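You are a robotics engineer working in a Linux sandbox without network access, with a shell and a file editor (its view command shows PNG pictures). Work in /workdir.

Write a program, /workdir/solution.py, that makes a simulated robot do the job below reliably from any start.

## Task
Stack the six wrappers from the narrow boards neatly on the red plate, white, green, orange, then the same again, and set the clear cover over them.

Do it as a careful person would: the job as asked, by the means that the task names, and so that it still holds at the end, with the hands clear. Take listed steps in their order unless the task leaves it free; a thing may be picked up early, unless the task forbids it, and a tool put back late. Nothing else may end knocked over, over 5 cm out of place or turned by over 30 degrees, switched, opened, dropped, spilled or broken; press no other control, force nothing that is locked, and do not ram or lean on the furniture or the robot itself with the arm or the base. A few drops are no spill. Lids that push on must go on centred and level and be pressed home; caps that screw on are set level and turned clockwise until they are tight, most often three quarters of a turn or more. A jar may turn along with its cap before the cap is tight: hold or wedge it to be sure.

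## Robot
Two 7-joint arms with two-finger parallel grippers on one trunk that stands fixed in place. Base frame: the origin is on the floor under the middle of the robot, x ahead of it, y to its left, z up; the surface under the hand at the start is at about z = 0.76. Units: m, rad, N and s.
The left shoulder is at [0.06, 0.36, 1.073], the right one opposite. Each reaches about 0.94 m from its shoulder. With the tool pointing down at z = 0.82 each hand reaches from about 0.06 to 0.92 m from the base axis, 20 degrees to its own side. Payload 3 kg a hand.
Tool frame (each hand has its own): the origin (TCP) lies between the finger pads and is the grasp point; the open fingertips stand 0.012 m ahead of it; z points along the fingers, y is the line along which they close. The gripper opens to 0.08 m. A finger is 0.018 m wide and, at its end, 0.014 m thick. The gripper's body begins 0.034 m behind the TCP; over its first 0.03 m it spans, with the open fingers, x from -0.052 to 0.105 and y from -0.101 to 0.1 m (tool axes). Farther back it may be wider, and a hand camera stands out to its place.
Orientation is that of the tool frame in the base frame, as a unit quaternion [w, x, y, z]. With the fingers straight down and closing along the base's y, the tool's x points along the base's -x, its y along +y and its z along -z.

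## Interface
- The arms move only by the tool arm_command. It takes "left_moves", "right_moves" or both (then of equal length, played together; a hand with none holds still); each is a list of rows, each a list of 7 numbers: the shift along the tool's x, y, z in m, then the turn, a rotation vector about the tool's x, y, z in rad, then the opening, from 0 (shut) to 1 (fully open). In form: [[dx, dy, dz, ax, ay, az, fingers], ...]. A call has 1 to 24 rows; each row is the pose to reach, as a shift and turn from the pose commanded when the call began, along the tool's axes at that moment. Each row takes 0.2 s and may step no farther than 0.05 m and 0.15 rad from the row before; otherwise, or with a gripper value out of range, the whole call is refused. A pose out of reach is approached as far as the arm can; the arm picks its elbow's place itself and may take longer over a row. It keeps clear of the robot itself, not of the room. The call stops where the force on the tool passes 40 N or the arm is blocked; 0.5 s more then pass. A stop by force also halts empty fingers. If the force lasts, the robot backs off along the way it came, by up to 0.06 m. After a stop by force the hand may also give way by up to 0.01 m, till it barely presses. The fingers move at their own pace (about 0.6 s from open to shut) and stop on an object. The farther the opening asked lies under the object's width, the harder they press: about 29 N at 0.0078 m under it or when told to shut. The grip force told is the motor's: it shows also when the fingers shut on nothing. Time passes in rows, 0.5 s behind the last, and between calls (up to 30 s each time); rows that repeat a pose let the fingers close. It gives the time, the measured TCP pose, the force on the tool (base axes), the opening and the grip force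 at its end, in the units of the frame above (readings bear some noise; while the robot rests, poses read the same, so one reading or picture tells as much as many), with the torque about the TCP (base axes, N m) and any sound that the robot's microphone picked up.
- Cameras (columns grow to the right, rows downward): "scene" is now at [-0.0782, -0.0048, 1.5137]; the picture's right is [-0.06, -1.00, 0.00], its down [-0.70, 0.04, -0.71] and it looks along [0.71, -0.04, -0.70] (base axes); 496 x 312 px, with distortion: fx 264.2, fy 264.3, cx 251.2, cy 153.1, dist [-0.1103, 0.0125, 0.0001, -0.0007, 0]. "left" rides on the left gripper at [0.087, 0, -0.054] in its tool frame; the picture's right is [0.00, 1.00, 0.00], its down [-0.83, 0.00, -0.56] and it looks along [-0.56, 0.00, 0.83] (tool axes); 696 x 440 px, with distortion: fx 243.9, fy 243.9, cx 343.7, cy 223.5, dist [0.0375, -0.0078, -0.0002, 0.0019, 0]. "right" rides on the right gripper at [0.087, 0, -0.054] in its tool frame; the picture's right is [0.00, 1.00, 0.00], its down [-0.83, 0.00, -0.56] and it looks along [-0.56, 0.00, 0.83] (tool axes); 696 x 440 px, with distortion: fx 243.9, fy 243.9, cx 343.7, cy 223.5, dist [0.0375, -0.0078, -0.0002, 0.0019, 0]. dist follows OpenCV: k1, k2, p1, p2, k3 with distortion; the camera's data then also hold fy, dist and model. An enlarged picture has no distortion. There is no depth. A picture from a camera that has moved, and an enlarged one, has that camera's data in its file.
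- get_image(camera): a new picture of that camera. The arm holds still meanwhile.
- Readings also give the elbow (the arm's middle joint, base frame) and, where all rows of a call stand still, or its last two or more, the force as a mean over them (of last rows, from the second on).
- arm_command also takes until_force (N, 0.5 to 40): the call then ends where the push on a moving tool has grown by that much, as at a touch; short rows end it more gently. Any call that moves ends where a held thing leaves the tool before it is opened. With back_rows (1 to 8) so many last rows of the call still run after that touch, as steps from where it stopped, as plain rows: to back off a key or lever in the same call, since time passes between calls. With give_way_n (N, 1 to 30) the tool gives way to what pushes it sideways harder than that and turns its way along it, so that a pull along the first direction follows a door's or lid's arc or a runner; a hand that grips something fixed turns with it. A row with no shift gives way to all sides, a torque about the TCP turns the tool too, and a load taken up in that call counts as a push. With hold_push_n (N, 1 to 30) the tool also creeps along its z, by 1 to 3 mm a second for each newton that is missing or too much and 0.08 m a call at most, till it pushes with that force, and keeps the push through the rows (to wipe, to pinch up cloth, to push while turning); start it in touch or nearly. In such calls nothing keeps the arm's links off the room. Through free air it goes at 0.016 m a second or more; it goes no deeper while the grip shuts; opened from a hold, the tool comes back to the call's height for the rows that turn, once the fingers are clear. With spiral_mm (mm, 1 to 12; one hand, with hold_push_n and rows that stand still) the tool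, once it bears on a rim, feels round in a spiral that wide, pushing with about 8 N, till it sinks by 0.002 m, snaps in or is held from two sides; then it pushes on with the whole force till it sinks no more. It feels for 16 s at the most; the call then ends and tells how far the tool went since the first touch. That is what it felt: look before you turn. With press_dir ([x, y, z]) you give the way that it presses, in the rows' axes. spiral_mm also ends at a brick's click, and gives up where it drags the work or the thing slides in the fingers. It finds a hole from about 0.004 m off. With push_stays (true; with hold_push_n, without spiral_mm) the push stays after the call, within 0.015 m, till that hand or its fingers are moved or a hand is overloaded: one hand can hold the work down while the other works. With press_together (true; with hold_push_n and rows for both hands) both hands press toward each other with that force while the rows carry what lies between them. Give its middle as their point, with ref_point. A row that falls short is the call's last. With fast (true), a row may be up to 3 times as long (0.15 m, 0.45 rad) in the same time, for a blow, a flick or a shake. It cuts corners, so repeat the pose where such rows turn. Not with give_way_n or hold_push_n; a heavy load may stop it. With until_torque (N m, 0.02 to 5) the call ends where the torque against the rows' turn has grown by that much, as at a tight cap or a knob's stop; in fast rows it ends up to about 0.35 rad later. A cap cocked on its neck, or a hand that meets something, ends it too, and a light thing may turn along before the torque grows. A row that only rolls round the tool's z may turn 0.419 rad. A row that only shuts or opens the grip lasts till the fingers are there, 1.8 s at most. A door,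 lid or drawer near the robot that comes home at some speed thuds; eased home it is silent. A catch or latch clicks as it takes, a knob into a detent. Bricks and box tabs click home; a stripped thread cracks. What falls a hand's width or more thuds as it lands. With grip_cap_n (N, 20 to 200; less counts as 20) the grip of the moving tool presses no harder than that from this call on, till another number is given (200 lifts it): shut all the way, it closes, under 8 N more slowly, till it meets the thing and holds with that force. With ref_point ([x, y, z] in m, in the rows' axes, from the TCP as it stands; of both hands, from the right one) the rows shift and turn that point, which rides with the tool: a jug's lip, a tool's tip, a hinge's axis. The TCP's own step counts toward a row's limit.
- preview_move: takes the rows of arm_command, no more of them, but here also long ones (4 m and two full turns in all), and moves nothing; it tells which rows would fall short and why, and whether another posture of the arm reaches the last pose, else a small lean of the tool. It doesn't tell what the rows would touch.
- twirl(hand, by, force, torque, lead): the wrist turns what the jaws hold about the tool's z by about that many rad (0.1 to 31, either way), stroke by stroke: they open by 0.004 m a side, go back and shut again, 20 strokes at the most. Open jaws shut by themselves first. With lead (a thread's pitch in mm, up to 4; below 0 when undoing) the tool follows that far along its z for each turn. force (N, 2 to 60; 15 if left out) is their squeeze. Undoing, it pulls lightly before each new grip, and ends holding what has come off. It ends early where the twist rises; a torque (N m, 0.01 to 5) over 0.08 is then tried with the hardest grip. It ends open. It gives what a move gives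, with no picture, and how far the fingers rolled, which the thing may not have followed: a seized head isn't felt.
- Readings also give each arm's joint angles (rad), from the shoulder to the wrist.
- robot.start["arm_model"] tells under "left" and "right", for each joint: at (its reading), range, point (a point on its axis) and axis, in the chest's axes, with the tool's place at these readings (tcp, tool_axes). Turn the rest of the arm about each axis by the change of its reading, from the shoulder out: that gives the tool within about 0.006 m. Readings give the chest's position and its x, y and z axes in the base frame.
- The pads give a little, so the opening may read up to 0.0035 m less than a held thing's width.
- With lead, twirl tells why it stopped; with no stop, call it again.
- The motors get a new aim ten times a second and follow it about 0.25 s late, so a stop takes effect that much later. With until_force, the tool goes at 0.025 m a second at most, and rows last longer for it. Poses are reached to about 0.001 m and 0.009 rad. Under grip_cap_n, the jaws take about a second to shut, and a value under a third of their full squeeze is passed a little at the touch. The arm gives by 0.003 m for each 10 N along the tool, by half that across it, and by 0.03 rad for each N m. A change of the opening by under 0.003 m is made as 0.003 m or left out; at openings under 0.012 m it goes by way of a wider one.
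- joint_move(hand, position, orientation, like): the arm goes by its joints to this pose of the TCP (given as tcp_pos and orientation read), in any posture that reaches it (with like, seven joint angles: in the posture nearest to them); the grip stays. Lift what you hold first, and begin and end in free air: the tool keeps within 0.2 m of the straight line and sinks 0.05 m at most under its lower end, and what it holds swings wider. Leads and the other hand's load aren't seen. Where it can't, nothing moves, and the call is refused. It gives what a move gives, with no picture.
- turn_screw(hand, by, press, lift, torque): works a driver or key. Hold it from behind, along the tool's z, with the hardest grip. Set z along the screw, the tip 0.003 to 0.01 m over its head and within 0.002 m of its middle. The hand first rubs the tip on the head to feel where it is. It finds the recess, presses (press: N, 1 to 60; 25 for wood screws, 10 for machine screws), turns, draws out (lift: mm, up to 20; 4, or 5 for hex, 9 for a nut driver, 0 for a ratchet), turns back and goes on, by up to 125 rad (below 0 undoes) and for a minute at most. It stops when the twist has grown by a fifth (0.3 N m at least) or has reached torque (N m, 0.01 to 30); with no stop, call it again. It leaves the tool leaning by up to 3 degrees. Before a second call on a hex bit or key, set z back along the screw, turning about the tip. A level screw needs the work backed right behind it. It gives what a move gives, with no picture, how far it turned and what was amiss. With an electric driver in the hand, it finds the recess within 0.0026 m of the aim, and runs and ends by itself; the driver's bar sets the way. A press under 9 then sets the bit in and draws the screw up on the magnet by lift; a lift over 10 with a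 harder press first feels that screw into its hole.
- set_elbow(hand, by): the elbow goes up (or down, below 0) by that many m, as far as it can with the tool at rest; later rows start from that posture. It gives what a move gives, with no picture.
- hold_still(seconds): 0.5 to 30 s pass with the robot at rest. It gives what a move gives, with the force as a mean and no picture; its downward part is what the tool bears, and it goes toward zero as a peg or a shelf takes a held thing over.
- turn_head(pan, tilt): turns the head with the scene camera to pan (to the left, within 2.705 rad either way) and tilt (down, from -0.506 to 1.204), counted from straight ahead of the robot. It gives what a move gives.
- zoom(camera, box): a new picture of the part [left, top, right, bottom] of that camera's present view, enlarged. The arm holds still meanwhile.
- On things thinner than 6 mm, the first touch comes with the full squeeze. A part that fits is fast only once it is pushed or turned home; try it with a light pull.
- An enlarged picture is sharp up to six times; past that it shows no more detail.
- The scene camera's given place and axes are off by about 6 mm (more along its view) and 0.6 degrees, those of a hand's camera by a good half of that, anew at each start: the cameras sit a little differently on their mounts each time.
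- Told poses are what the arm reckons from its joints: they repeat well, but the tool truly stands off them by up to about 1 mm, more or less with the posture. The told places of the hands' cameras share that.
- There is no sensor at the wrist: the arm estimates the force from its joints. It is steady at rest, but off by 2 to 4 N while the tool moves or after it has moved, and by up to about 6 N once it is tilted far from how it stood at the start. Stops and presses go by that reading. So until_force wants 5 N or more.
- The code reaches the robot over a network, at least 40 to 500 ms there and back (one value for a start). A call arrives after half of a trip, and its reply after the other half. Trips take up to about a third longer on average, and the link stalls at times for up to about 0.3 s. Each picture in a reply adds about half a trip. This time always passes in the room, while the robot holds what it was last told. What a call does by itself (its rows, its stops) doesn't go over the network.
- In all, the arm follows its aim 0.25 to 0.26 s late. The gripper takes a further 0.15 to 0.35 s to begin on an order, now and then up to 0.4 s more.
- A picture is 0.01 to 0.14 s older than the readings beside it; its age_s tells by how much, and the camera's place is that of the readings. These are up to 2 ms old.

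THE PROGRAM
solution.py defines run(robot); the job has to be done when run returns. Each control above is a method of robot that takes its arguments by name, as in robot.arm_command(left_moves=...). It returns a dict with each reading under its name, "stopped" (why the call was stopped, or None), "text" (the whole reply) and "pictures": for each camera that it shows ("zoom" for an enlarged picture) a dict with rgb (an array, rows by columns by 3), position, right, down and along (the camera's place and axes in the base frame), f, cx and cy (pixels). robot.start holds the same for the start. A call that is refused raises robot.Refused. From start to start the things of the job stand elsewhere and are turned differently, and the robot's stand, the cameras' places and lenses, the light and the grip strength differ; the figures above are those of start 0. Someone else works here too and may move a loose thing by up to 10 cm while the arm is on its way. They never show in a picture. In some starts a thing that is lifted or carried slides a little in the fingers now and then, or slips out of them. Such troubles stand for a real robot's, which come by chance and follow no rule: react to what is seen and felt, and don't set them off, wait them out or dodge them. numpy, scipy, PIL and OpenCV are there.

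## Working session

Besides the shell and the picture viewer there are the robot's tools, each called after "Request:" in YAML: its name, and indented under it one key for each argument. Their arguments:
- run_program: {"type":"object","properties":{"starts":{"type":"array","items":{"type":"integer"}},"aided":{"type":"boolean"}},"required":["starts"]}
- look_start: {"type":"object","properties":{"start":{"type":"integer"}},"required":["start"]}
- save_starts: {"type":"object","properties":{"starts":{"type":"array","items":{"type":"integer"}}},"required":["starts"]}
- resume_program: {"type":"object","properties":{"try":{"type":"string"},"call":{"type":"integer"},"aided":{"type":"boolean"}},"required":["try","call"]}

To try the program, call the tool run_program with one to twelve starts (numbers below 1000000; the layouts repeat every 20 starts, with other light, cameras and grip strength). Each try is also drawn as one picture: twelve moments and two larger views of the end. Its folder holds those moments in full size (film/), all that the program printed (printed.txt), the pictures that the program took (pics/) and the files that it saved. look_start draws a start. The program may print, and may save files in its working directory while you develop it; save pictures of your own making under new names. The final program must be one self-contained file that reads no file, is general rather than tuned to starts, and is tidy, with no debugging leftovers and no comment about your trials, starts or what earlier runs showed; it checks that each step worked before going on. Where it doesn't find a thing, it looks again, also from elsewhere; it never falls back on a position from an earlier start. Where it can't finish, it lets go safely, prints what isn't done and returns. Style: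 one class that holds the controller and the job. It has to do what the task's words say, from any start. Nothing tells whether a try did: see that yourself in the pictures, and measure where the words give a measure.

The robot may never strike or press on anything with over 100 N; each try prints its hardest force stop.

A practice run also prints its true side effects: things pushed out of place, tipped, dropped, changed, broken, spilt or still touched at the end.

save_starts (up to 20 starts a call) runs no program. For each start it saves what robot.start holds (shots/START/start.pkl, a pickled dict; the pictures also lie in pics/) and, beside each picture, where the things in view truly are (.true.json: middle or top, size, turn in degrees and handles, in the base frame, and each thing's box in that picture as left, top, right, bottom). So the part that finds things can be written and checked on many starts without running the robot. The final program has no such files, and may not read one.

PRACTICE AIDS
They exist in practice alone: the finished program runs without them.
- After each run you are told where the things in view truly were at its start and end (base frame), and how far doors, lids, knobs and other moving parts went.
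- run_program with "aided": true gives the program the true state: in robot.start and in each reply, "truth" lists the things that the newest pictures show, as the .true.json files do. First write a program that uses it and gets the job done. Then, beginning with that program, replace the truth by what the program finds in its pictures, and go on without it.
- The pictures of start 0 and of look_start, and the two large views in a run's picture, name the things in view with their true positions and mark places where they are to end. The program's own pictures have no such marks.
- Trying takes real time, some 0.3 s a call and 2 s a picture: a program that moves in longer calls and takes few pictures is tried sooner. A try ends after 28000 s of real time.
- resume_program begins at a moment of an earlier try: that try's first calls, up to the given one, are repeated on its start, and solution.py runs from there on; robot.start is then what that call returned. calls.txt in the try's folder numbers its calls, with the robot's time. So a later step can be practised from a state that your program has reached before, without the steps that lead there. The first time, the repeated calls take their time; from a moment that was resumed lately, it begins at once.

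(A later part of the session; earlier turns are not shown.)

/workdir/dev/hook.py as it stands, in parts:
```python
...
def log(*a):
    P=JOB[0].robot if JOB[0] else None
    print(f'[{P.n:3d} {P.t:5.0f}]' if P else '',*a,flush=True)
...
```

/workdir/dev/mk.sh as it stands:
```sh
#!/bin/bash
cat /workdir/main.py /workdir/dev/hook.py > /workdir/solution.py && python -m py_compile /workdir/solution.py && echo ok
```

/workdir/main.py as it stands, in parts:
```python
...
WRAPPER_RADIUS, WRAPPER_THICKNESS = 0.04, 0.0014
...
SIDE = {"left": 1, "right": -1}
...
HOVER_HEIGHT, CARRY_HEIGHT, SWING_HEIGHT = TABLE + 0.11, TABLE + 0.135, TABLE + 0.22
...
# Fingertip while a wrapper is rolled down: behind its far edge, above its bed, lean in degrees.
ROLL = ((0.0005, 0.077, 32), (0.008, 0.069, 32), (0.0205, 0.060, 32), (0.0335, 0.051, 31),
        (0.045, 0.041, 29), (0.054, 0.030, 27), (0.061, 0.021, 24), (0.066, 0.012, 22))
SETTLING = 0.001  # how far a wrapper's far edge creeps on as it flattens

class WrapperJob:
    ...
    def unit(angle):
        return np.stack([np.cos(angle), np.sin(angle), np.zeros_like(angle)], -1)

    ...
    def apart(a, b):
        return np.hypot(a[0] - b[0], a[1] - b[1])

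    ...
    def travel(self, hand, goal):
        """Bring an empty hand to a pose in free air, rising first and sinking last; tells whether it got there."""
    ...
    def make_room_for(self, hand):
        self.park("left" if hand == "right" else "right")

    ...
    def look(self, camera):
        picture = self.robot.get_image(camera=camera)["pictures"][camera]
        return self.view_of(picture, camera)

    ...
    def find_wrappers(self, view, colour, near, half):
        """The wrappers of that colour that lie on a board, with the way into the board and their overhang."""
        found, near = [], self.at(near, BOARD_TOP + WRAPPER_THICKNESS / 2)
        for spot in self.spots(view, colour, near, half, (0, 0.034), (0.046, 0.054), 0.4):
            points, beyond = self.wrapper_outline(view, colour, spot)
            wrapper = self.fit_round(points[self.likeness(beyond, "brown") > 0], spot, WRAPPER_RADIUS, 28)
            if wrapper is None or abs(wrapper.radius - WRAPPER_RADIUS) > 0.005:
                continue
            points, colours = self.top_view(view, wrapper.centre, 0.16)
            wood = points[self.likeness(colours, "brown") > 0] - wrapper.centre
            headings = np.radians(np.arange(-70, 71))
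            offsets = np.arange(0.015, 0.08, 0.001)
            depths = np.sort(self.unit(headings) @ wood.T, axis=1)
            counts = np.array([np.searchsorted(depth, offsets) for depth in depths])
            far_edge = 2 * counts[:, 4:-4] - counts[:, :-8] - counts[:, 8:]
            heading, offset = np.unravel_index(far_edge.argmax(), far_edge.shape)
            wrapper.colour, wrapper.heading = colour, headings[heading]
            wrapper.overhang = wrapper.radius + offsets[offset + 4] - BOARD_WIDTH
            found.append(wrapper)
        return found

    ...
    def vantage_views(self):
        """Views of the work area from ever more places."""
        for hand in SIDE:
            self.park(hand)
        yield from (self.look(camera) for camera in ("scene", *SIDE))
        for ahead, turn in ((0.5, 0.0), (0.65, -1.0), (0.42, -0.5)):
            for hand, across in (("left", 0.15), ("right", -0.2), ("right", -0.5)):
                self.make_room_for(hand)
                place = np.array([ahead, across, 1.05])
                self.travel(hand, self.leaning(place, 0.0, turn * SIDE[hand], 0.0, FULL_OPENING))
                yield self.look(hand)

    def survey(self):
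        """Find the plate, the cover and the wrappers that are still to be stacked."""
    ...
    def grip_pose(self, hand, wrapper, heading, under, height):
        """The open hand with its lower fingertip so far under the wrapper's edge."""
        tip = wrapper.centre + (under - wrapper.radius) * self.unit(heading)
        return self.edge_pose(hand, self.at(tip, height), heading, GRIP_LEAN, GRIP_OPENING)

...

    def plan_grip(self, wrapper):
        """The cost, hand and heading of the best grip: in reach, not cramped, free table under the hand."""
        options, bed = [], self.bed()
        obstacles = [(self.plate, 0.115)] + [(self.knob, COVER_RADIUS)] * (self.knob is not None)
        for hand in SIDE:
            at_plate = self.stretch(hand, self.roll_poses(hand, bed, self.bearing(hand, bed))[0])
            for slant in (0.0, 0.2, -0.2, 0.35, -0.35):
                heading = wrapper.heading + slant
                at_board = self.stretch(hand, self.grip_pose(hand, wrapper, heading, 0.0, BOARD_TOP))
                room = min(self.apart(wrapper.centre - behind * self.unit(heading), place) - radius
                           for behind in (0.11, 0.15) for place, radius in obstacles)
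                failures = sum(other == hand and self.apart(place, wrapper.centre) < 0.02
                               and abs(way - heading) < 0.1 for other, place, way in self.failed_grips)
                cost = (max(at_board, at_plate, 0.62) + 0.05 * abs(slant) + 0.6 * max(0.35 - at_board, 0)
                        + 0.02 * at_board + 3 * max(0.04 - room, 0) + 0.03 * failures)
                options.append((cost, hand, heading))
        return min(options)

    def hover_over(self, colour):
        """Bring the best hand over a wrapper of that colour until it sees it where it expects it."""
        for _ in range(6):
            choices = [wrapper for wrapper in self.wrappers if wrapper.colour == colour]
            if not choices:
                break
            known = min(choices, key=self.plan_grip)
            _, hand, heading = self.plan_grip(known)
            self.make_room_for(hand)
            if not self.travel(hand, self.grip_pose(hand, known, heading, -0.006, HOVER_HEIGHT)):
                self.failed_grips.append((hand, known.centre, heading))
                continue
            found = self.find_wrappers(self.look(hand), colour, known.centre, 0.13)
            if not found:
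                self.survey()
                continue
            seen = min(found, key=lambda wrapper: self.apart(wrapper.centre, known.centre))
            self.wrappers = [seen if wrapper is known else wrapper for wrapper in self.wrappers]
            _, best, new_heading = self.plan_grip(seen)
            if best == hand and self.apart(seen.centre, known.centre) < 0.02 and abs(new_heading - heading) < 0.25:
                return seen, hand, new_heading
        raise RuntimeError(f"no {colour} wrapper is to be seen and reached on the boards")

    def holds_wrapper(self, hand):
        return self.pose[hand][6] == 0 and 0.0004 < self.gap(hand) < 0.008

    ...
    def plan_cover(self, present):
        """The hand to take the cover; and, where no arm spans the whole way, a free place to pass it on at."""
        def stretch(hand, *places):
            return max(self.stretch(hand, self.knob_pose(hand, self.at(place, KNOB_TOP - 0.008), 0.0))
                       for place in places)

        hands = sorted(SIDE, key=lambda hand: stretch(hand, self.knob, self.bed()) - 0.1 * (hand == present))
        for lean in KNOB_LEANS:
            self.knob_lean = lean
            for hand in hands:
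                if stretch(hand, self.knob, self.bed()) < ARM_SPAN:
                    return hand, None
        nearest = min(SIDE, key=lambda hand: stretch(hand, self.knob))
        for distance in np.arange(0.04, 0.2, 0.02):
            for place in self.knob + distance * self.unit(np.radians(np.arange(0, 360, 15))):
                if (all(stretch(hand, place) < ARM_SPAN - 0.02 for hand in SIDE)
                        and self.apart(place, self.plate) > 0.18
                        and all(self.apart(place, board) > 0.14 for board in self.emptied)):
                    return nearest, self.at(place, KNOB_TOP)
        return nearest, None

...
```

Request:
run_program:
  starts: [316,74,64,50,62,40,41]
  aided: true

```text
start 316: the program ran to its end; ended at 268 s after 158 calls; force stops 0; side effects: none; picture: runs/034_start316/film.png
truly, at the start (base frame, m): white wrapper middle [0.492, 0.142, 0.78], its own corners [[0.525, 0.121, 0.781], [0.513, 0.175, 0.781], [0.459, 0.163, 0.78], [0.47, 0.107, 0.78]], 100% lying open; white wrapper middle [0.649, -0.573, 0.78], its own corners [[0.685, -0.591, 0.781], [0.667, -0.538, 0.781], [0.614, -0.555, 0.78], [0.631, -0.608, 0.78]], 100% lying open; green wrapper middle [0.515, 0.039, 0.78], its own corners [[0.549, 0.018, 0.781], [0.535, 0.072, 0.781], [0.48, 0.062, 0.78], [0.493, 0.006, 0.78]], 100% lying open; green wrapper middle [0.616, -0.473, 0.78], its own corners [[0.651, -0.491, 0.781], [0.635, -0.437, 0.781], [0.582, -0.455, 0.78], [0.598, -0.51, 0.78]], 100% lying open; orange wrapper middle [0.469, 0.244, 0.78], its own corners [[0.503, 0.223, 0.781], [0.491, 0.278, 0.781], [0.436, 0.265, 0.78], [0.447, 0.21, 0.78]], 100% lying open; orange wrapper middle [0.584, -0.373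, 0.78], its own corners [[0.62, -0.391, 0.781], [0.602, -0.338, 0.781], [0.547, -0.355, 0.78], [0.566, -0.409, 0.78]], 100% lying open; clear cover middle [0.771, 0.089, 0.788], turned -109.0 degrees; red plate middle [0.583, -0.152, 0.77], turned -1.0 degrees; narrow board middle [0.505, 0.145, 0.77], turned -78.0 degrees; dumpling middle [0.856, -0.133, 0.772]; dumpling middle [0.872, -0.201, 0.774]; dumpling middle [0.892, -0.123, 0.772]; dumpling middle [0.879, -0.272, 0.774]; dumpling middle [0.906, -0.193, 0.774]; dumpling middle [0.928, -0.127, 0.773]; dumpling middle [0.916, -0.263, 0.772]
truly, at the end (base frame, m): white wrapper middle [0.579, -0.156, 0.773], its own corners [[0.616, -0.172, 0.773], [0.596, -0.12, 0.773], [0.543, -0.14, 0.773], [0.562, -0.193, 0.773]], 100% lying open; white wrapper middle [0.585, -0.151, 0.769], its own corners [[0.622, -0.166, 0.769], [0.6, -0.114, 0.769], [0.548, -0.136, 0.769], [0.569, -0.188, 0.769]], 100% lying open; green wrapper middle [0.578, -0.153, 0.774], its own corners [[0.576, -0.193, 0.774], [0.616, -0.155, 0.774], [0.58, -0.112, 0.774], [0.538, -0.151, 0.774]], 100% lying open; orange wrapper middle [0.583, -0.153, 0.776], its own corners [[0.619, -0.17, 0.776], [0.6, -0.117, 0.776], [0.548, -0.136, 0.776], [0.565, -0.19, 0.776]], 100% lying open; clear cover middle [0.58, -0.151, 0.797], turned -133.0 degrees; red plate middle [0.583, -0.152, 0.77], turned -1.0 degrees; narrow board middle [0.629, -0.469, 0.77], turned -72.0 degrees; filling paddle middle [0.859, -0.736, 0.851], turned 96.0 degrees; finished dumpling wrapper middle [0.876, -0.484, 0.761], its own corners [[0.905, -0.514, 0.761], [0.903, -0.457, 0.761], [0.845, -0.454, 0.761], [0.847, -0.513, 0.761]], 100% lying open; second roller swivel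 middle [0.773, -0.875, 0.781], turned to 0.0 degrees (shut 0.0, open 360.0); finished dumpling wrapper middle [0.917, -0.505, 0.761], its own corners [[0.944, -0.534, 0.761], [0.944, -0.472, 0.761], [0.886, -0.479, 0.762], [0.886, -0.533, 0.761]], 100% lying open; dumpling middle [0.891, -0.408, 0.774]
truly, parts that move: second roller swivel turns from 0 (shut) to 360 (open) degrees: 0 at the start, 0 to 0 on the way, 0 at the end

start 74: the program ran to its end; ended at 165 s after 94 calls; force stops 0; side effects: none; picture: runs/034_start74/film.png
truly, at the start (base frame, m): white wrapper middle [0.449, 0.159, 0.78], its own corners [[0.48, 0.134, 0.781], [0.473, 0.19, 0.781], [0.418, 0.183, 0.78], [0.424, 0.127, 0.78]], 100% lying open; white wrapper middle [0.478, -0.591, 0.78], its own corners [[0.508, -0.618, 0.781], [0.504, -0.562, 0.781], [0.448, -0.565, 0.78], [0.451, -0.621, 0.78]], 100% lying open; green wrapper middle [0.461, 0.055, 0.78], its own corners [[0.493, 0.03, 0.781], [0.485, 0.085, 0.781], [0.429, 0.08, 0.78], [0.437, 0.024, 0.78]], 100% lying open; green wrapper middle [0.472, -0.486, 0.78], its own corners [[0.501, -0.512, 0.781], [0.499, -0.456, 0.781], [0.443, -0.46, 0.78], [0.444, -0.517, 0.78]], 100% lying open; orange wrapper middle [0.437, 0.263, 0.78], its own corners [[0.468, 0.239, 0.781], [0.461, 0.295, 0.781], [0.406, 0.287, 0.78], [0.411, 0.231, 0.78]], 100% lying open; orange wrapper middle [0.466, -0.381, 0.78], its own corners [[0.496, -0.408, 0.781], [0.492, -0.352, 0.781], [0.436, -0.354, 0.78], [0.44, -0.411, 0.78]], 100% lying open; clear cover middle [0.684, 0.207, 0.788], turned 64.0 degrees; red plate middle [0.476, -0.169, 0.77], turned -91.0 degrees; narrow board middle [0.462, 0.161, 0.77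], turned -83.0 degrees; dumpling middle [0.806, -0.133, 0.772]; dumpling middle [0.842, -0.123, 0.772]; dumpling middle [0.822, -0.201, 0.774]; dumpling middle [0.856, -0.193, 0.774]; dumpling middle [0.878, -0.127, 0.773]; dumpling middle [0.829, -0.272, 0.774]; dumpling middle [0.891, -0.197, 0.774]
truly, at the end (base frame, m): white wrapper middle [0.475, -0.17, 0.769], its own corners [[0.512, -0.184, 0.769], [0.49, -0.133, 0.769], [0.439, -0.156, 0.769], [0.461, -0.208, 0.769]], 100% lying open; white wrapper middle [0.478, -0.591, 0.78], its own corners [[0.508, -0.618, 0.781], [0.504, -0.562, 0.781], [0.448, -0.565, 0.78], [0.451, -0.621, 0.78]], 100% lying open; green wrapper middle [0.461, 0.055, 0.78], its own corners [[0.493, 0.03, 0.781], [0.485, 0.085, 0.781], [0.429, 0.08, 0.78], [0.437, 0.024, 0.78]], 100% lying open; green wrapper middle [0.472, -0.486, 0.78], its own corners [[0.501, -0.512, 0.781], [0.499, -0.456, 0.781], [0.443, -0.46, 0.78], [0.444, -0.517, 0.78]], 100% lying open; orange wrapper middle [0.437, 0.263, 0.78], its own corners [[0.468, 0.239, 0.781], [0.461, 0.295, 0.781], [0.406, 0.287, 0.78], [0.411, 0.231, 0.78]], 100% lying open; orange wrapper middle [0.466, -0.381, 0.78], its own corners [[0.496, -0.408, 0.781], [0.492, -0.352, 0.781], [0.436, -0.354, 0.78], [0.44, -0.411, 0.78]], 100% lying open; clear cover middle [0.684, 0.207, 0.788], turned 64.0 degrees; red plate middle [0.476, -0.169, 0.77], turned -91.0 degrees; narrow board middle [0.485, -0.485, 0.77], turned -87.0 degrees; filling paddle middle [0.809, -0.736, 0.851], turned 96.0 degrees; finished dumpling wrapper middle [0.826, -0.484, 0.761], its own corners [[0.855, -0.514, 0.761], [0.853, -0.457, 0.761], [0.795, -0.454, 0.761], [0.797, -0.513, 0.761]], 100% lying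 open; finished dumpling wrapper middle [0.867, -0.505, 0.761], its own corners [[0.894, -0.535, 0.761], [0.894, -0.472, 0.761], [0.836, -0.479, 0.762], [0.836, -0.533, 0.761]], 100% lying open; dumpling middle [0.841, -0.408, 0.774]; second roller swivel middle [0.723, -0.875, 0.781], turned to 0.0 degrees (shut 0.0, open 360.0); full basin of greens middle [0.906, -0.726, 0.805], turned 90.0 degrees; dumpling middle [0.877, -0.402, 0.775]
truly, parts that move: second roller swivel turns from 0 (shut) to 360 (open) degrees: 0 at the start, 0 to 0 on the way, 0 at the end

start 64: the program ran to its end; ended at 292 s after 164 calls; force stops 0; side effects: none; picture: runs/034_start64/film.png
truly, at the start (base frame, m): white wrapper middle [0.459, 0.099, 0.78], its own corners [[0.486, 0.071, 0.781], [0.488, 0.127, 0.781], [0.432, 0.128, 0.78], [0.429, 0.071, 0.78]], 100% lying open; white wrapper middle [0.468, -0.621, 0.78], its own corners [[0.495, -0.651, 0.781], [0.497, -0.595, 0.781], [0.441, -0.591, 0.78], [0.438, -0.647, 0.78]], 100% lying open; green wrapper middle [0.457, -0.005, 0.78], its own corners [[0.484, -0.035, 0.781], [0.484, 0.021, 0.781], [0.428, 0.024, 0.78], [0.428, -0.033, 0.78]], 100% lying open; green wrapper middle [0.474, -0.516, 0.78], its own corners [[0.5, -0.545, 0.781], [0.505, -0.489, 0.781], [0.449, -0.487, 0.78], [0.443, -0.543, 0.78]], 100% lying open; orange wrapper middle [0.461, 0.204, 0.78], its own corners [[0.489, 0.176, 0.781], [0.49, 0.232, 0.781], [0.434, 0.233, 0.78], [0.432, 0.176, 0.78]], 100% lying open; orange wrapper middle [0.481, -0.411, 0.78], its own corners [[0.508, -0.441, 0.781], [0.51, -0.385, 0.781], [0.454, -0.38, 0.78], [0.451, -0.437, 0.78]], 100% lying open; clear cover middle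 [0.673, 0.046, 0.788], turned -23.0 degrees; red plate middle [0.507, -0.192, 0.77], turned -91.0 degrees; narrow board middle [0.472, 0.099, 0.77], turned -91.0 degrees; dumpling middle [0.806, -0.183, 0.772]; dumpling middle [0.822, -0.251, 0.774]; dumpling middle [0.829, -0.322, 0.774]; dumpling middle [0.842, -0.173, 0.772]; dumpling middle [0.856, -0.243, 0.774]; dumpling middle [0.829, -0.389, 0.773]; dumpling middle [0.866, -0.313, 0.772]
truly, at the end (base frame, m): white wrapper middle [0.505, -0.194, 0.773], its own corners [[0.542, -0.213, 0.773], [0.523, -0.159, 0.773], [0.47, -0.176, 0.773], [0.487, -0.23, 0.773]], 100% lying open; green wrapper middle [0.501, -0.196, 0.774], its own corners [[0.537, -0.212, 0.774], [0.518, -0.159, 0.774], [0.466, -0.18, 0.774], [0.484, -0.233, 0.774]], 100% lying open; orange wrapper middle [0.507, -0.194, 0.772], its own corners [[0.543, -0.211, 0.771], [0.525, -0.157, 0.771], [0.472, -0.176, 0.771], [0.489, -0.23, 0.771]], 100% lying open; orange wrapper middle [0.505, -0.195, 0.776], its own corners [[0.541, -0.212, 0.776], [0.522, -0.16, 0.776], [0.468, -0.177, 0.776], [0.487, -0.231, 0.776]], 100% lying open; clear cover middle [0.505, -0.193, 0.797], turned -47.0 degrees; red plate middle [0.507, -0.192, 0.77], turned -91.0 degrees; narrow board middle [0.487, -0.517, 0.77], turned -94.0 degrees; filling paddle middle [0.809, -0.786, 0.851], turned 96.0 degrees; finished dumpling wrapper middle [0.826, -0.534, 0.761], its own corners [[0.855, -0.564, 0.761], [0.853, -0.507, 0.761], [0.795, -0.504, 0.761], [0.797, -0.563, 0.761]], 100% lying open; dumpling middle [0.841, -0.458, 0.774]; finished dumpling wrapper middle [0.867, -0.555, 0.761], its own corners [[0.894, -0.585, 0.761], [0.894, -0.522, 0.761], [0.836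, -0.529, 0.762], [0.836, -0.583, 0.761]], 100% lying open; dumpling middle [0.829, -0.389, 0.773]; dumpling middle [0.877, -0.452, 0.775]; dumpling middle [0.865, -0.382, 0.774]; paper napkin middle [0.921, -0.598, 0.761], its own corners [[0.982, -0.633, 0.76], [0.962, -0.541, 0.76], [0.866, -0.559, 0.76], [0.884, -0.652, 0.761]], 100% lying open; dumpling middle [0.912, -0.457, 0.773]
truly, parts that move: second roller swivel turns from 0 (shut) to 360 (open) degrees: 0 at the start, 0 to 0 on the way, 0 at the end

start 50: the program ran to its end; ended at 282 s after 160 calls; force stops 0; side effects: none; picture: runs/034_start50/film.png
truly, at the start (base frame, m): white wrapper middle [0.47, 0.138, 0.78], its own corners [[0.491, 0.104, 0.781], [0.503, 0.159, 0.781], [0.448, 0.171, 0.78], [0.435, 0.116, 0.78]], 100% lying open; white wrapper middle [0.478, -0.572, 0.78], its own corners [[0.5, -0.606, 0.781], [0.511, -0.551, 0.781], [0.456, -0.539, 0.78], [0.444, -0.594, 0.78]], 100% lying open; green wrapper middle [0.447, 0.035, 0.78], its own corners [[0.469, 0.001, 0.781], [0.48, 0.056, 0.781], [0.425, 0.07, 0.78], [0.414, 0.014, 0.78]], 100% lying open; green wrapper middle [0.5, -0.469, 0.78], its own corners [[0.521, -0.502, 0.781], [0.533, -0.447, 0.781], [0.478, -0.437, 0.78], [0.465, -0.492, 0.78]], 100% lying open; orange wrapper middle [0.492, 0.24, 0.78], its own corners [[0.514, 0.207, 0.781], [0.526, 0.262, 0.781], [0.471, 0.273, 0.78], [0.458, 0.218, 0.78]], 100% lying open; orange wrapper middle [0.521, -0.367, 0.78], its own corners [[0.543, -0.4, 0.781], [0.554, -0.345, 0.781], [0.499, -0.332, 0.78], [0.488, -0.388, 0.78]], 100% lying open; clear cover middle [0.654, 0.094, 0.788], turned -119.0 degrees; red plate middle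 [0.495, -0.147, 0.77], turned -91.0 degrees; dumpling middle [0.822, -0.201, 0.774]; dumpling middle [0.829, -0.272, 0.774]; dumpling middle [0.806, -0.133, 0.772]; narrow board middle [0.482, 0.135, 0.77], turned -102.0 degrees; dumpling middle [0.856, -0.193, 0.774]; dumpling middle [0.829, -0.339, 0.773]; dumpling middle [0.842, -0.123, 0.772]; dumpling middle [0.866, -0.263, 0.772]
truly, at the end (base frame, m): white wrapper middle [0.496, -0.149, 0.773], its own corners [[0.534, -0.164, 0.773], [0.511, -0.112, 0.773], [0.46, -0.134, 0.773], [0.481, -0.186, 0.773]], 100% lying open; green wrapper middle [0.495, -0.149, 0.77], its own corners [[0.532, -0.165, 0.77], [0.51, -0.113, 0.77], [0.457, -0.133, 0.77], [0.479, -0.185, 0.77]], 100% lying open; green wrapper middle [0.498, -0.147, 0.774], its own corners [[0.535, -0.161, 0.774], [0.512, -0.11, 0.774], [0.462, -0.134, 0.774], [0.484, -0.186, 0.774]], 100% lying open; orange wrapper middle [0.5, -0.147, 0.776], its own corners [[0.538, -0.161, 0.776], [0.515, -0.11, 0.776], [0.462, -0.132, 0.776], [0.486, -0.184, 0.776]], 100% lying open; clear cover middle [0.5, -0.146, 0.797], turned -144.0 degrees; red plate middle [0.495, -0.147, 0.77], turned -91.0 degrees; narrow board middle [0.512, -0.472, 0.77], turned -102.0 degrees; filling paddle middle [0.809, -0.736, 0.851], turned 96.0 degrees; finished dumpling wrapper middle [0.826, -0.484, 0.761], its own corners [[0.855, -0.514, 0.761], [0.853, -0.457, 0.761], [0.795, -0.454, 0.761], [0.797, -0.513, 0.761]], 100% lying open; finished dumpling wrapper middle [0.867, -0.505, 0.761], its own corners [[0.894, -0.535, 0.761], [0.894, -0.472, 0.761], [0.836, -0.479, 0.762], [0.836, -0.533, 0.761]], 100% lying open; dumpling middle [0.841, -0.408, 0.774]; full basin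 of greens middle [0.906, -0.726, 0.805], turned 90.0 degrees; dumpling middle [0.877, -0.402, 0.775]; dumpling middle [0.829, -0.339, 0.773]; paper napkin middle [0.921, -0.548, 0.761], its own corners [[0.982, -0.583, 0.76], [0.962, -0.491, 0.76], [0.866, -0.509, 0.76], [0.884, -0.602, 0.761]], 100% lying open; dumpling middle [0.912, -0.407, 0.773]

start 62: the program ran to its end; ended at 292 s after 166 calls; force stops 0; side effects: none; picture: runs/034_start62/film.png
truly, at the start (base frame, m): white wrapper middle [0.501, -0.021, 0.78], its own corners [[0.533, -0.046, 0.781], [0.526, 0.01, 0.781], [0.47, 0.003, 0.78], [0.476, -0.053, 0.78]], 100% lying open; white wrapper middle [0.536, -0.736, 0.78], its own corners [[0.569, -0.761, 0.781], [0.56, -0.705, 0.781], [0.504, -0.712, 0.78], [0.512, -0.768, 0.78]], 100% lying open; green wrapper middle [0.514, -0.126, 0.78], its own corners [[0.546, -0.151, 0.781], [0.538, -0.095, 0.781], [0.481, -0.1, 0.78], [0.49, -0.157, 0.78]], 100% lying open; green wrapper middle [0.522, -0.632, 0.78], its own corners [[0.553, -0.656, 0.781], [0.546, -0.6, 0.781], [0.491, -0.609, 0.78], [0.497, -0.665, 0.78]], 100% lying open; orange wrapper middle [0.489, 0.083, 0.78], its own corners [[0.52, 0.058, 0.781], [0.514, 0.115, 0.781], [0.458, 0.107, 0.78], [0.464, 0.051, 0.78]], 100% lying open; orange wrapper middle [0.507, -0.528, 0.78], its own corners [[0.539, -0.552, 0.781], [0.531, -0.497, 0.781], [0.475, -0.503, 0.78], [0.483, -0.56, 0.78]], 100% lying open; clear cover middle [0.698, -0.091, 0.788], turned 174.0 degrees; red plate middle [0.618, -0.291, 0.77], turned 178.0 degrees; narrow board middle [0.514, -0.02, 0.77], turned -83.0 degrees; narrow board middle [0.534, -0.63, 0.77], turned -82.0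 degrees
truly, at the end (base frame, m): white wrapper middle [0.616, -0.291, 0.769], its own corners [[0.648, -0.315, 0.769], [0.64, -0.26, 0.769], [0.585, -0.267, 0.769], [0.592, -0.324, 0.769]], 100% lying open; white wrapper middle [0.612, -0.294, 0.773], its own corners [[0.643, -0.321, 0.773], [0.638, -0.264, 0.773], [0.582, -0.268, 0.773], [0.586, -0.324, 0.773]], 100% lying open; green wrapper middle [0.609, -0.294, 0.774], its own corners [[0.64, -0.32, 0.774], [0.633, -0.265, 0.774], [0.577, -0.268, 0.774], [0.583, -0.324, 0.774]], 100% lying open; green wrapper middle [0.614, -0.293, 0.77], its own corners [[0.644, -0.317, 0.77], [0.639, -0.261, 0.77], [0.584, -0.268, 0.77], [0.588, -0.325, 0.77]], 100% lying open; orange wrapper middle [0.615, -0.293, 0.771], its own corners [[0.647, -0.316, 0.772], [0.638, -0.26, 0.772], [0.583, -0.27, 0.771], [0.591, -0.326, 0.771]], 100% lying open; orange wrapper middle [0.612, -0.293, 0.776], its own corners [[0.643, -0.318, 0.776], [0.637, -0.263, 0.776], [0.58, -0.267, 0.776], [0.586, -0.323, 0.776]], 100% lying open; clear cover middle [0.611, -0.292, 0.797], turned 158.0 degrees; red plate middle [0.618, -0.291, 0.77], turned 178.0 degrees; narrow board middle [0.534, -0.63, 0.77], turned -82.0 degrees; dumpling middle [0.891, -0.558, 0.774]; finished dumpling wrapper middle [0.876, -0.634, 0.761], its own corners [[0.905, -0.664, 0.761], [0.903, -0.607, 0.761], [0.846, -0.604, 0.761], [0.847, -0.663, 0.761]], 100% lying open; dumpling middle [0.879, -0.489, 0.773]; dumpling middle [0.879, -0.422, 0.774]; dumpling middle [0.927, -0.552, 0.775]; dumpling middle [0.915, -0.482, 0.774]; finished dumpling wrapper middle [0.917, -0.655, 0.761], its own corners [[0.944, -0.684, 0.761], [0.944, -0.622, 0.761], [0.886, -0.629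, 0.762], [0.886, -0.683, 0.761]], 100% lying open
truly, parts that move: second roller swivel turns from 0 (shut) to 360 (open) degrees: 0 at the start, 0 to 0 on the way, 0 at the end

start 40: the program ran to its end; ended at 284 s after 166 calls; force stops 0; side effects: none; picture: runs/034_start40/film.png
truly, at the start (base frame, m): white wrapper middle [0.553, 0.208, 0.78], its own corners [[0.588, 0.189, 0.781], [0.572, 0.243, 0.781], [0.518, 0.227, 0.78], [0.533, 0.173, 0.78]], 100% lying open; white wrapper middle [0.578, -0.499, 0.78], its own corners [[0.603, -0.532, 0.781], [0.609, -0.475, 0.781], [0.554, -0.468, 0.78], [0.546, -0.523, 0.78]], 100% lying open; green wrapper middle [0.582, 0.108, 0.78], its own corners [[0.618, 0.088, 0.781], [0.601, 0.142, 0.781], [0.546, 0.127, 0.78], [0.563, 0.073, 0.78]], 100% lying open; green wrapper middle [0.592, -0.395, 0.78], its own corners [[0.616, -0.426, 0.781], [0.624, -0.371, 0.781], [0.568, -0.364, 0.78], [0.559, -0.42, 0.78]], 100% lying open; orange wrapper middle [0.523, 0.309, 0.78], its own corners [[0.558, 0.29, 0.781], [0.543, 0.345, 0.781], [0.489, 0.328, 0.78], [0.504, 0.274, 0.78]], 100% lying open; orange wrapper middle [0.606, -0.291, 0.78], its own corners [[0.63, -0.323, 0.781], [0.637, -0.267, 0.781], [0.581, -0.258, 0.78], [0.574, -0.315, 0.78]], 100% lying open; clear cover middle [0.855, 0.136, 0.788], turned -107.0 degrees; red plate middle [0.642, -0.111, 0.77], turned 179.0 degrees; narrow board middle [0.565, 0.212, 0.77], turned -74.0 degrees; narrow board middle [0.605, -0.397, 0.77], turned -98.0 degrees; dumpling middle [0.929, -0.222, 0.774]; dumpling middle [0.922, -0.151, 0.774]; dumpling middle [0.929, -0.289, 0.773]; dumpling middle [0.906, -0.083, 0.772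]; dumpling middle [0.956, -0.143, 0.774]; dumpling middle [0.966, -0.213, 0.772]
truly, at the end (base frame, m): white wrapper middle [0.643, -0.111, 0.769], its own corners [[0.681, -0.125, 0.769], [0.658, -0.074, 0.769], [0.606, -0.096, 0.769], [0.629, -0.148, 0.769]], 100% lying open; green wrapper middle [0.642, -0.111, 0.774], its own corners [[0.678, -0.126, 0.774], [0.658, -0.074, 0.774], [0.606, -0.095, 0.774], [0.625, -0.149, 0.774]], 100% lying open; orange wrapper middle [0.644, -0.11, 0.776], its own corners [[0.677, -0.133, 0.776], [0.667, -0.077, 0.776], [0.612, -0.088, 0.776], [0.621, -0.143, 0.776]], 100% lying open; orange wrapper middle [0.642, -0.109, 0.771], its own corners [[0.679, -0.125, 0.771], [0.658, -0.074, 0.771], [0.605, -0.093, 0.772], [0.626, -0.146, 0.771]], 100% lying open; clear cover middle [0.644, -0.108, 0.797], turned -130.0 degrees; red plate middle [0.642, -0.111, 0.77], turned 179.0 degrees; narrow board middle [0.605, -0.397, 0.77], turned -98.0 degrees; filling paddle middle [0.909, -0.686, 0.851], turned 96.0 degrees; narrow board middle [0.565, 0.212, 0.77], turned -74.0 degrees
truly, parts that move: second roller swivel turns from 0 (shut) to 360 (open) degrees: 0 at the start, 0 to 0 on the way, 0 at the end

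start 41: the program ran to its end; ended at 306 s after 168 calls; force stops 0; side effects: none; picture: runs/034_start41/film.png
truly, at the start (base frame, m): white wrapper middle [0.506, 0.101, 0.78], its own corners [[0.531, 0.071, 0.781], [0.536, 0.127, 0.781], [0.48, 0.132, 0.78], [0.474, 0.075, 0.78]], 100% lying open; white wrapper middle [0.587, -0.582, 0.78], its own corners [[0.609, -0.616, 0.781], [0.621, -0.561, 0.781], [0.566, -0.548, 0.78], [0.554, -0.603, 0.78]], 100% lying open; green wrapper middle [0.496, -0.003, 0.78], its own corners [[0.522, -0.034, 0.781], [0.526, 0.022, 0.781], [0.47, 0.028, 0.78], [0.466, -0.029, 0.78]], 100% lying open; green wrapper middle [0.611, -0.479, 0.78], its own corners [[0.632, -0.512, 0.781], [0.645, -0.458, 0.781], [0.59, -0.446, 0.78], [0.576, -0.501, 0.78]], 100% lying open; orange wrapper middle [0.515, 0.206, 0.78], its own corners [[0.541, 0.175, 0.781], [0.546, 0.232, 0.781], [0.49, 0.236, 0.78], [0.484, 0.18, 0.78]], 100% lying open; orange wrapper middle [0.634, -0.377, 0.78], its own corners [[0.656, -0.411, 0.781], [0.667, -0.356, 0.781], [0.613, -0.342, 0.78], [0.601, -0.398, 0.78]], 100% lying open; clear cover middle [0.771, 0.093, 0.788], turned 35.0 degrees; red plate middle [0.509, -0.195, 0.77], turned -97.0 degrees; narrow board middle [0.519, 0.1, 0.77], turned -95.0 degrees; dumpling middle [0.806, -0.183, 0.772]; dumpling middle [0.822, -0.251, 0.774]; dumpling middle [0.842, -0.173, 0.772]; dumpling middle [0.856, -0.243, 0.774]
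truly, at the end (base frame, m): white wrapper middle [0.51, -0.198, 0.773], its own corners [[0.546, -0.216, 0.773], [0.529, -0.163, 0.773], [0.475, -0.18, 0.773], [0.491, -0.234, 0.773]], 100% lying open; green wrapper middle [0.507, -0.196, 0.774], its own corners [[0.502, -0.236, 0.774], [0.546, -0.201, 0.774], [0.513, -0.155, 0.774], [0.468, -0.19, 0.774]], 100% lying open; green wrapper middle [0.512, -0.198, 0.77], its own corners [[0.547, -0.215, 0.77], [0.53, -0.162, 0.77], [0.477, -0.18, 0.77], [0.493, -0.235, 0.77]], 100% lying open; orange wrapper middle [0.511, -0.195, 0.776], its own corners [[0.547, -0.213, 0.776], [0.529, -0.159, 0.776], [0.477, -0.177, 0.776], [0.493, -0.231, 0.776]], 100% lying open; clear cover middle [0.51, -0.192, 0.797], turned 7.0 degrees; red plate middle [0.509, -0.195, 0.77], turned -97.0 degrees; narrow board middle [0.623, -0.482, 0.77], turned -103.0 degrees; filling paddle middle [0.809, -0.786, 0.851], turned 96.0 degrees; finished dumpling wrapper middle [0.826, -0.534, 0.761], its own corners [[0.855, -0.564, 0.761], [0.853, -0.507, 0.761], [0.795, -0.504, 0.761], [0.797, -0.563, 0.761]], 100% lying open; dumpling middle [0.841, -0.458, 0.774]; finished dumpling wrapper middle [0.867, -0.555, 0.761], its own corners [[0.894, -0.585, 0.761], [0.894, -0.522, 0.761], [0.836, -0.529, 0.762], [0.836, -0.583, 0.761]], 100% lying open; dumpling middle [0.829, -0.389, 0.773]; dumpling middle [0.877, -0.452, 0.775]; dumpling middle [0.865, -0.382, 0.774]; paper napkin middle [0.921, -0.598, 0.761], its own corners [[0.982, -0.633, 0.76], [0.962, -0.541, 0.76], [0.866, -0.559, 0.76], [0.884, -0.652, 0.761]], 100% lying open; dumpling middle [0.912, -0.457, 0.773]
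```

```bash
cd /workdir && cut -c1-260 runs/034_start74/log.txt; python dev/jstat.py '034_*' | head -14; python dev/summ.py '034_*'
```

```text
[  2     5]    swing l [0.58, 0.58, 1.02] 3.8s [-1.7, 1.0, 1.6, 2.0, -1.0, 1.4, -1.0]
[  5    12]    swing r [0.58, -0.58, 1.02] 5.0s [-1.7, 1.0, 1.6, 2.0, -1.0, 1.4, -1.0]
[ 11    20]    swing l [0.55, 0.13, 1.05] 3.3s [-1.0, 0.6, 1.6, 2.1, -0.6, 1.2, 0.9]
[ 13    21] survey [('w', 'err [-2.2 19.6  0.7]'), ('w', 'err [-11.3  33.3   0.7]'), ('o', 'err [-8.1 26.8  0.7]'), ('o', 'err [-1.7 19.5  0.7]'), ('g', 'err [ 0.2 -2.9  0.7]'), ('g', 'err [ 5.2 -0.7  0.7]')] plate err [-7.3 24.   9. ] knob err [-10.  16.  28.
[ 21    34] calib left True [ 2.2 -2.6 -7.1  1.1 -0.6  0.4]
[ 23    38]    swing l [0.58, 0.58, 1.02] 2.7s [-1.7, 0.7, 1.5, 2.0, -0.8, 1.2, -1.1]
[ 32    55] calib right True [ 0.1  0.2  1.3 -4.   4.6  0.4]
[ 34    60]    swing r [0.41, 0.17, 0.98] 4.6s [0.0, 0.6, 1.2, 2.0, -1.3, 1.0, 0.2]
[ 36    62] hover white right err [-1.8  0.7  0.7] r 41.2 over 17.2 head 7 slant 0.00 sup 60
[ 40    72] taken gap 1.9
[ 44    77] bed [ 475.1 -168.9  768. ] plate err [-0.9  0.1  9. ] gap 1.9
[ 47    82] held al -1.2 sd -0.2 sup 66 aim [0. 0. 0.] plate [-0.6 -0.1  0. ]
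[ 49    85] laid al -1.2 sd -0.8 r 39.9 sup 83
[ 49    85]    true stack w[-1. -1.] bed [-0.9  0.1]
[ 51    89]    swing r [0.58, -0.58, 1.02] 2.0s [-1.7, 1.0, 1.6, 2.0, -1.0, 1.4, -1.0]
[ 54    96]    swing l [0.47, 0.01, 0.98] 2.8s [-0.7, 0.8, 1.6, 2.3, -1.5, 1.2, 0.3]
[ 58   102]    swing l [0.58, 0.58, 1.02] 3.2s [-1.7, 1.0, 1.6, 2.0, -1.0, 1.4, -1.0]
[ 61   109]    swing r [0.42, 0.05, 0.98] 2.7s [-0.6, 0.7, 1.6, 2.3, -1.5, 1.1, 0.2]
[ 65   115]    swing r [0.58, -0.58, 1.02] 3.4s [-1.7, 1.0, 1.6, 2.0, -1.0, 1.4, -0.9]
[ 68   122]    swing l [0.47, 0.01, 0.98] 2.5s [-0.7, 0.8, 1.6, 2.3, -1.5, 1.2, 0.3]
[ 72   127]    swing l [0.58, 0.58, 1.02] 2.5s [-1.7, 1.0, 1.6, 2.0, -1.0, 1.4, -1.0]
[ 75   133]    swing r [0.42, 0.05, 0.98] 2.7s [-0.6, 0.7, 1.6, 2.3, -1.5, 1.1, 0.2]
[ 79   139]    swing r [0.58, -0.58, 1.02] 2.6s [-1.7, 1.0, 1.6, 2.0, -1.0, 1.4, -1.0]
[ 82   145]    swing l [0.47, 0.01, 0.98] 2.6s [-0.7, 0.8, 1.6, 2.3, -1.5, 1.2, 0.3]
[ 86   151]    swing l [0.58, 0.58, 1.02] 2.7s [-1.7, 1.0, 1.6, 2.0, -1.0, 1.4, -1.0]
[ 89   156]    swing r [0.42, 0.05, 0.98] 2.8s [-0.6, 0.7, 1.6, 2.3, -1.5, 1.1, 0.2]
Not done: no green wrapper is to be seen and reached on the boards. 1 of 6 wrappers are stacked.
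[ 93   162]    swing r [0.58, -0.58, 1.02] 2.8s [-1.7, 1.0, 1.6, 2.0, -1.0, 1.4, -1.0]
[ 94   164] end
[[-2.86 -1.73 -2.86  0.1  -2.86 -0.58 -3.65]
 [ 2.86  1.73  2.86  3.04  2.86  3.12  2.08]]
121
034_start64 97 bed right [-0.21  0.19  0.69  2.71  0.53 -0.31 -2.04] 0.26 6 [ 0.52 -0.19  0.89]
034_start41 121 bed right [-0.41  0.22  0.56  2.41 -2.07 -0.01  0.27] 0.57 6 [ 0.52 -0.19  0.89]
034_start50 72 bed right [-0.3   0.23  0.56  2.4  -2.05 -0.01  0.25] 0.57 6 [ 0.51 -0.14  0.9 ]
034_start74 44 bed right [-0.82  0.26  1.04  2.5  -2.03  0.08  0.15] 0.53 4 [ 0.49 -0.16  0.9 ]
034_start62 71 bed right [ 0.19  0.31 -0.17  2.44 -0.51 -0.19 -1.11] 0.39 6 [ 0.63 -0.29  0.89]
034_start40 90 hover left [-0.98  0.33  1.28  2.54 -1.65  0.58  0.43] 0.50 4 [0.51 0.2  0.89]
034_start64 91 hover right [-2.    0.38  1.    2.67 -1.16 -0.15 -1.38] 0.37 4 [ 0.43 -0.63  0.89]
034_start316 121 bed right [-0.41  0.41  0.63  2.26 -1.61  0.1  -0.26] 0.67 6 [ 0.59 -0.15  0.89]
034_start64 100 held right [-0.06  0.44  0.54  2.68  0.64 -0.4  -2.18] 0.18 6 [ 0.48 -0.2   0.8 ]
034_start41 124 held right [-0.4   0.45  0.53  2.43 -2.07  0.12  0.18] 0.60 4 [ 0.48 -0.21  0.8 ]
034_start62 50 hover right [-0.47  0.45  1.18  2.43 -1.64  0.66  0.36] 0.61 4 [ 0.45 -0.02  0.89]
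034_start40 | wR (1,-2) =2,-1 | gL (-4,-1) =-4,0 | oR (-1,-2) =-1,-1 | wL (-3,1) =-4,1 | gR (-3,-2) =-2,-3 | oR (1,-2) =1,-2
    w[1 0] g[-2 2] o[0 2] w[-2 4] g[0 0] o[2 1]  13:survey6 142:knob 144:knob 153:touch 161:knob 163:knob DONE 284s
034_start41 | wR (1,-2) =1,-2 | gR (-1,-2) =-0,-3 | oR (-2,0) =-2,-1 | wR (-0,-1) =-0,-2 | gL (-5,-2) =-3,0 | oR (1,0) =0,-1
    w[1 0] g[3 -3] o[-1 -3] w[1 -3] g[-2 -1] o[2 0]  13:survey6 134:knob 136:knob 
      [141   260] MOVED clear cover [745.  94. 788.] by 26.0
      
      [141   260]    STOP arm_command stopped in row 1 (left hand): the held thing left the tool; the commanded pose is now the measured one
      
      [141   260]    move short left [259.  285.3   0.2 529.7 171.9 237.4   0. ] [-0.45, 1.13, 0.97, 1.6, -1.57, 0.58, -2.27]
      144:knob 146:knob 155:touch 163:knob 165:knob DONE 306s
034_start50 | wR (-3,-2) =-2,-2 | gR (-3,-3) =-0,-1 | oR (1,-1) =2,-1 | wR (-1,-2) =-0,-2 | gR (-6,-1) (0,-0) =2,-1 | oR (2,-2) =3,-2
    w[-1 -1] g[0 -2] o[2 -1] w[1 -2] g[3 0] o[5 0]  13:survey6 136:knob 138:knob 147:touch 155:knob 157:knob DONE 282s
034_start62 | wR (-1,1) =-2,-0 | gR (-1,0) =-2,-1 | oR (4,1) (0,0) =-0,-2 | wR (-2,-2) =-3,-2 | gR (-3,-2) =-4,-2 | oR (2,-1) =1,-1
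    w[-2 0] g[-4 -2] o[-3 -2] w[-6 -3] g[-9 -3] o[-6 -2]  24:survey6 147:knob 149:knob 158:touch 161:knob 163:knob DONE 291s
034_start64 | wR (-2,-1) =-1,-1 | gR (-3,-2) =-3,-2 | oR (1,-1) =0,-2 | wR (-1,-2) =-2,-2 | gR (-5,-0) =-4,-1 | oR (1,-1) =1,-1
    w[0 0] g[-3 -2] o[0 -2] w[-2 -2] g[-6 -4] o[-2 -3]  13:survey6 140:knob 142:knob 151:touch 159:knob 161:knob DONE 292s
034_start74 | wR (-1,-0) =-1,-1
    w[-1 -1]  13:survey6 
      Not done: no green wrapper is to be seen and reached on the boards. 1 of 6 wrappers are stacked.
      164s
034_start316 | wR (2,-0) =2,-0 | gR (-3,0) =-2,-1 | oR (-4,-1) =-5,-2 | wR (-2,-3) =-3,-1 | gL (-3,-4) =-4,-2 | oR (2,-1) =1,-2
    w[2 1] g[-1 0] o[-3 -3] w[-4 -4] g[-5 -1] o[0 -1]  13:survey6 134:knob 136:knob 145:touch 153:knob 155:knob DONE 268s
```

```bash
cd /workdir && python - <<'EOF'
import glob,re,numpy as np
np.set_printoptions(precision=1,suppress=True)
rows=[]; spread=[]
for f in sorted(glob.glob('runs/029_*/log.txt')+glob.glob('runs/03[124]_*/log.txt')+glob.glob('runs/022_*/log.txt')):
    cur=None; last=None
    for l in open(f):
        m=re.search(r'hover (\w+) (\w+) err \[(.*?)\] r ([\d.]+) over ([\d.-]+) head (-?\d+) slant ([\d.-]+)',l)
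        if m: cur=dict(c=m[1],h=m[2],err=np.array(m[3].split(),float),r=float(m[4]),over=float(m[5]),head=np.radians(float(m[6])),first=True,f=f)
        m=re.search(r'held al ([\d.-]+) sd ([\d.-]+) sup (\d+)',l)
        if m and cur and cur['first']: cur['held']=(float(m[1]),float(m[2])); cur['first']=False
        if m and cur: cur['heldlast']=(float(m[1]),float(m[2]))
        m=re.search(r'laid al ([\d.-]+) sd ([\d.-]+) r ([\d.]+)',l)
        if m and cur and 'held' in cur: cur['laid']=(float(m[1]),float(m[2])); rows.append(cur); cur=None
        if 'true stack' in l: last=l
    if last:
        P=np.array([x.split() for x in re.findall(r'[wgo]\[(.*?)\]',last)],float)
        if len(P)==6: spread.append((max(np.linalg.norm(a-b) for a in P for b in P),np.linalg.norm(P,axis=1).max(),np.linalg.norm(np.diff(P,axis=0),axis=1).max(),f))
for h in ('left','right'):
  for c in ('white','green','orange'):
    R=[r for r in rows if r['h']==h and r['c']==c]
    if R:
        H=np.array([r['held'] for r in R]); L=np.array([r['laid'] for r in R])-np.array([r['heldlast'] for r in R])
        E=np.array([r['err'][0]*np.cos(r['head'])+r['err'][1]*np.sin(r['head']) for r in R])
        print(h,c,len(R),'held',H.mean(0),H.std(0),'laid-held',L.mean(0),L.std(0),'r %.1f over %.1f err %.1f'%(np.mean([r['r'] for r in R]),np.mean([r['over'] for r in R]),E.mean()))
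H=np.array([r['held'][0] for r in rows]); X=np.array([[r['r']-40,r['err'][0]*np.cos(r['head'])+r['err'][1]*np.sin(r['head']),min(6,r['over']-5)-6,1] for r in rows])
co=np.linalg.lstsq(X,H,rcond=None)[0]; print(np.round(co,2).tolist(),np.std(H),np.std(H-X@co))
S=np.array([s[:3] for s in spread]); print(len(S),S.mean(0),S.max(0))
EOF
```

```text
left white 15 held [-1.  0.] [3.  0.9] laid-held [0.3 0. ] [1.7 0.6] r 41.5 over 17.7 err -1.4
left green 13 held [-3.8 -1.8] [1.5 0.8] laid-held [1.1 1.3] [1.3 0.6] r 39.9 over 15.4 err -0.3
left orange 11 held [-0.   0.4] [2.4 1.4] laid-held [ 0.8 -0.7] [1.4 1. ] r 40.5 over 14.7 err 0.7
right white 50 held [-0.  -1.6] [2.3 1. ] laid-held [0.1 0.2] [1.  0.8] r 40.7 over 16.6 err 0.1
right green 51 held [-3.1 -1.4] [1.4 1.2] laid-held [ 0.7 -0.2] [0.9 0.9] r 39.9 over 15.8 err -0.1
right orange 51 held [ 0.3 -1. ] [2.  0.9] laid-held [-0.4 -0.4] [0.9 0.7] r 41.6 over 17.8 err -0.3
[1.72, 1.17, 0.0, -2.14] 2.583537442422757 2.1169430594237175
31 [5.2 4.9 3.9] [7.8 9.5 6.3]
```

```bash
cd /workdir && python - <<'EOF'
s=open('main.py').read()
s=s.replace("tip = wrapper.centre + (under - wrapper.radius) * self.unit(heading)","tip = wrapper.centre + (under - WRAPPER_RADIUS) * self.unit(heading)")
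s=s.replace("wrapper.overhang = wrapper.radius + offsets","wrapper.overhang = WRAPPER_RADIUS + offsets")
old=s[s.index("ROLL = (("):s.index("SETTLING =")]
new='''ROLL = ((-0.0012, 0.077, 32), (0.0063, 0.069, 32), (0.0188, 0.060, 32), (0.0318, 0.051, 31),
        (0.0433, 0.041, 29), (0.0523, 0.030, 27), (0.0593, 0.021, 24), (0.0643, 0.012, 22))
'''
s=s.replace(old,new)
s=s.replace("    def plan_grip(self, wrapper):","    def plan_grip(self, wrapper, hands=tuple(SIDE)):")
s=s.replace("""        for hand in SIDE:
            at_plate =""","""        for hand in hands:
            at_plate =""")
old=s[s.index("    def hover_over(self"):s.index("    def holds_wrapper")]
new='''    def hover_over(self, colour):
        """Bring the best hand over a wrapper of that colour until it sees it where it expects it."""
        for attempt in range(8):
            choices = [wrapper for wrapper in self.wrappers if wrapper.colour == colour]
            if not choices:
                break
            known = min(choices, key=self.plan_grip)
            _, hand, heading = self.plan_grip(known)
            self.make_room_for(hand)
            if not self.travel(hand, self.grip_pose(hand, known, heading, -0.006, HOVER_HEIGHT)):
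                self.failed_grips.append((hand, known.centre, heading))
                continue
            found = self.find_wrappers(self.look(hand), colour, known.centre, 0.13)
            if not found:
                self.survey()
                continue
            seen = min(found, key=lambda wrapper: self.apart(wrapper.centre, known.centre))
            self.wrappers = [seen if wrapper is known else wrapper for wrapper in self.wrappers]
            cost, _, new_heading = self.plan_grip(seen, [hand])
            well_placed = cost < self.plan_grip(seen)[0] + 0.015 and abs(new_heading - heading) < 0.25
            if self.apart(seen.centre, known.centre) < 0.02 and (well_placed or attempt > 2):
                return seen, hand, new_heading
        raise RuntimeError(f"no {colour} wrapper is to be seen and reached on the boards")

'''
s=s.replace(old,new)
open('main.py','w').write(s)
EOF
dev/mk.sh; cut -c1-200 runs/034_start64/log.txt | sed -n 28,45p
```

```text
ok
[ 82   147] bed [ 505.7 -192.8  770.8] plate err [0.8 0.5 9. ] gap 2.0
[ 85   152] held al 1.0 sd -1.0 sup 68 aim [0. 0. 0.] plate [-1.  -0.4  0. ]
[ 87   155] laid al 0.4 sd -2.1 r 40.6 sup 86
[ 87   155]    true stack w[0. 0.] g[-3. -2.] o[ 0. -2.] bed [-1.3 -0.8]
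[ 89   159]    swing r [0.5, -0.68, 0.98] 1.8s [-2.3, 0.7, 1.5, 2.5, -0.9, 0.3, -1.6]
[ 91   161] hover white right err [0.3 0.7 0.7] r 40.1 over 15.1 head -3 slant 0.00 sup 62
[ 95   171] taken gap 2.0
[ 97   175] bed [ 506.2 -192.7  772.2] plate err [0.8 0.8 9. ] gap 2.0
[100   180] held al -0.9 sd -1.8 sup 68 aim [0. 0. 0.] plate [-0.8 -0.5  0. ]
[102   184] laid al -1.7 sd -1.7 r 40.0 sup 82
[102   184]    true stack w[0. 0.] g[-3. -2.] o[ 0. -2.] w[-2. -2.] bed [-0.8 -0.7]
[104   191]    swing r [0.56, -0.57, 0.98] 5.6s [-2.0, 0.7, 1.5, 2.4, -1.3, 0.4, -1.1]
[106   194] hover green right err [0.7 0.7 0.7] r 39.5 over 14.5 head -3 slant 0.00 sup 58
[110   203] taken gap 2.0
[112   206] bed [ 505.6 -193.4  773.6] plate err [0.5 0.6 9. ] gap 2.0
[115   212] held al -5.2 sd -0.5 sup 68 aim [0. 0. 0.] plate [-0.7 -0.9  0. ]
[117   214] laid al -4.4 sd -1.2 r 39.4 sup 83
[117   214]    true stack w[0. 0.] g[-3. -2.] o[ 0. -2.] w[-2. -2.] g[-6. -4.] bed [-1.4 -1.4]
```

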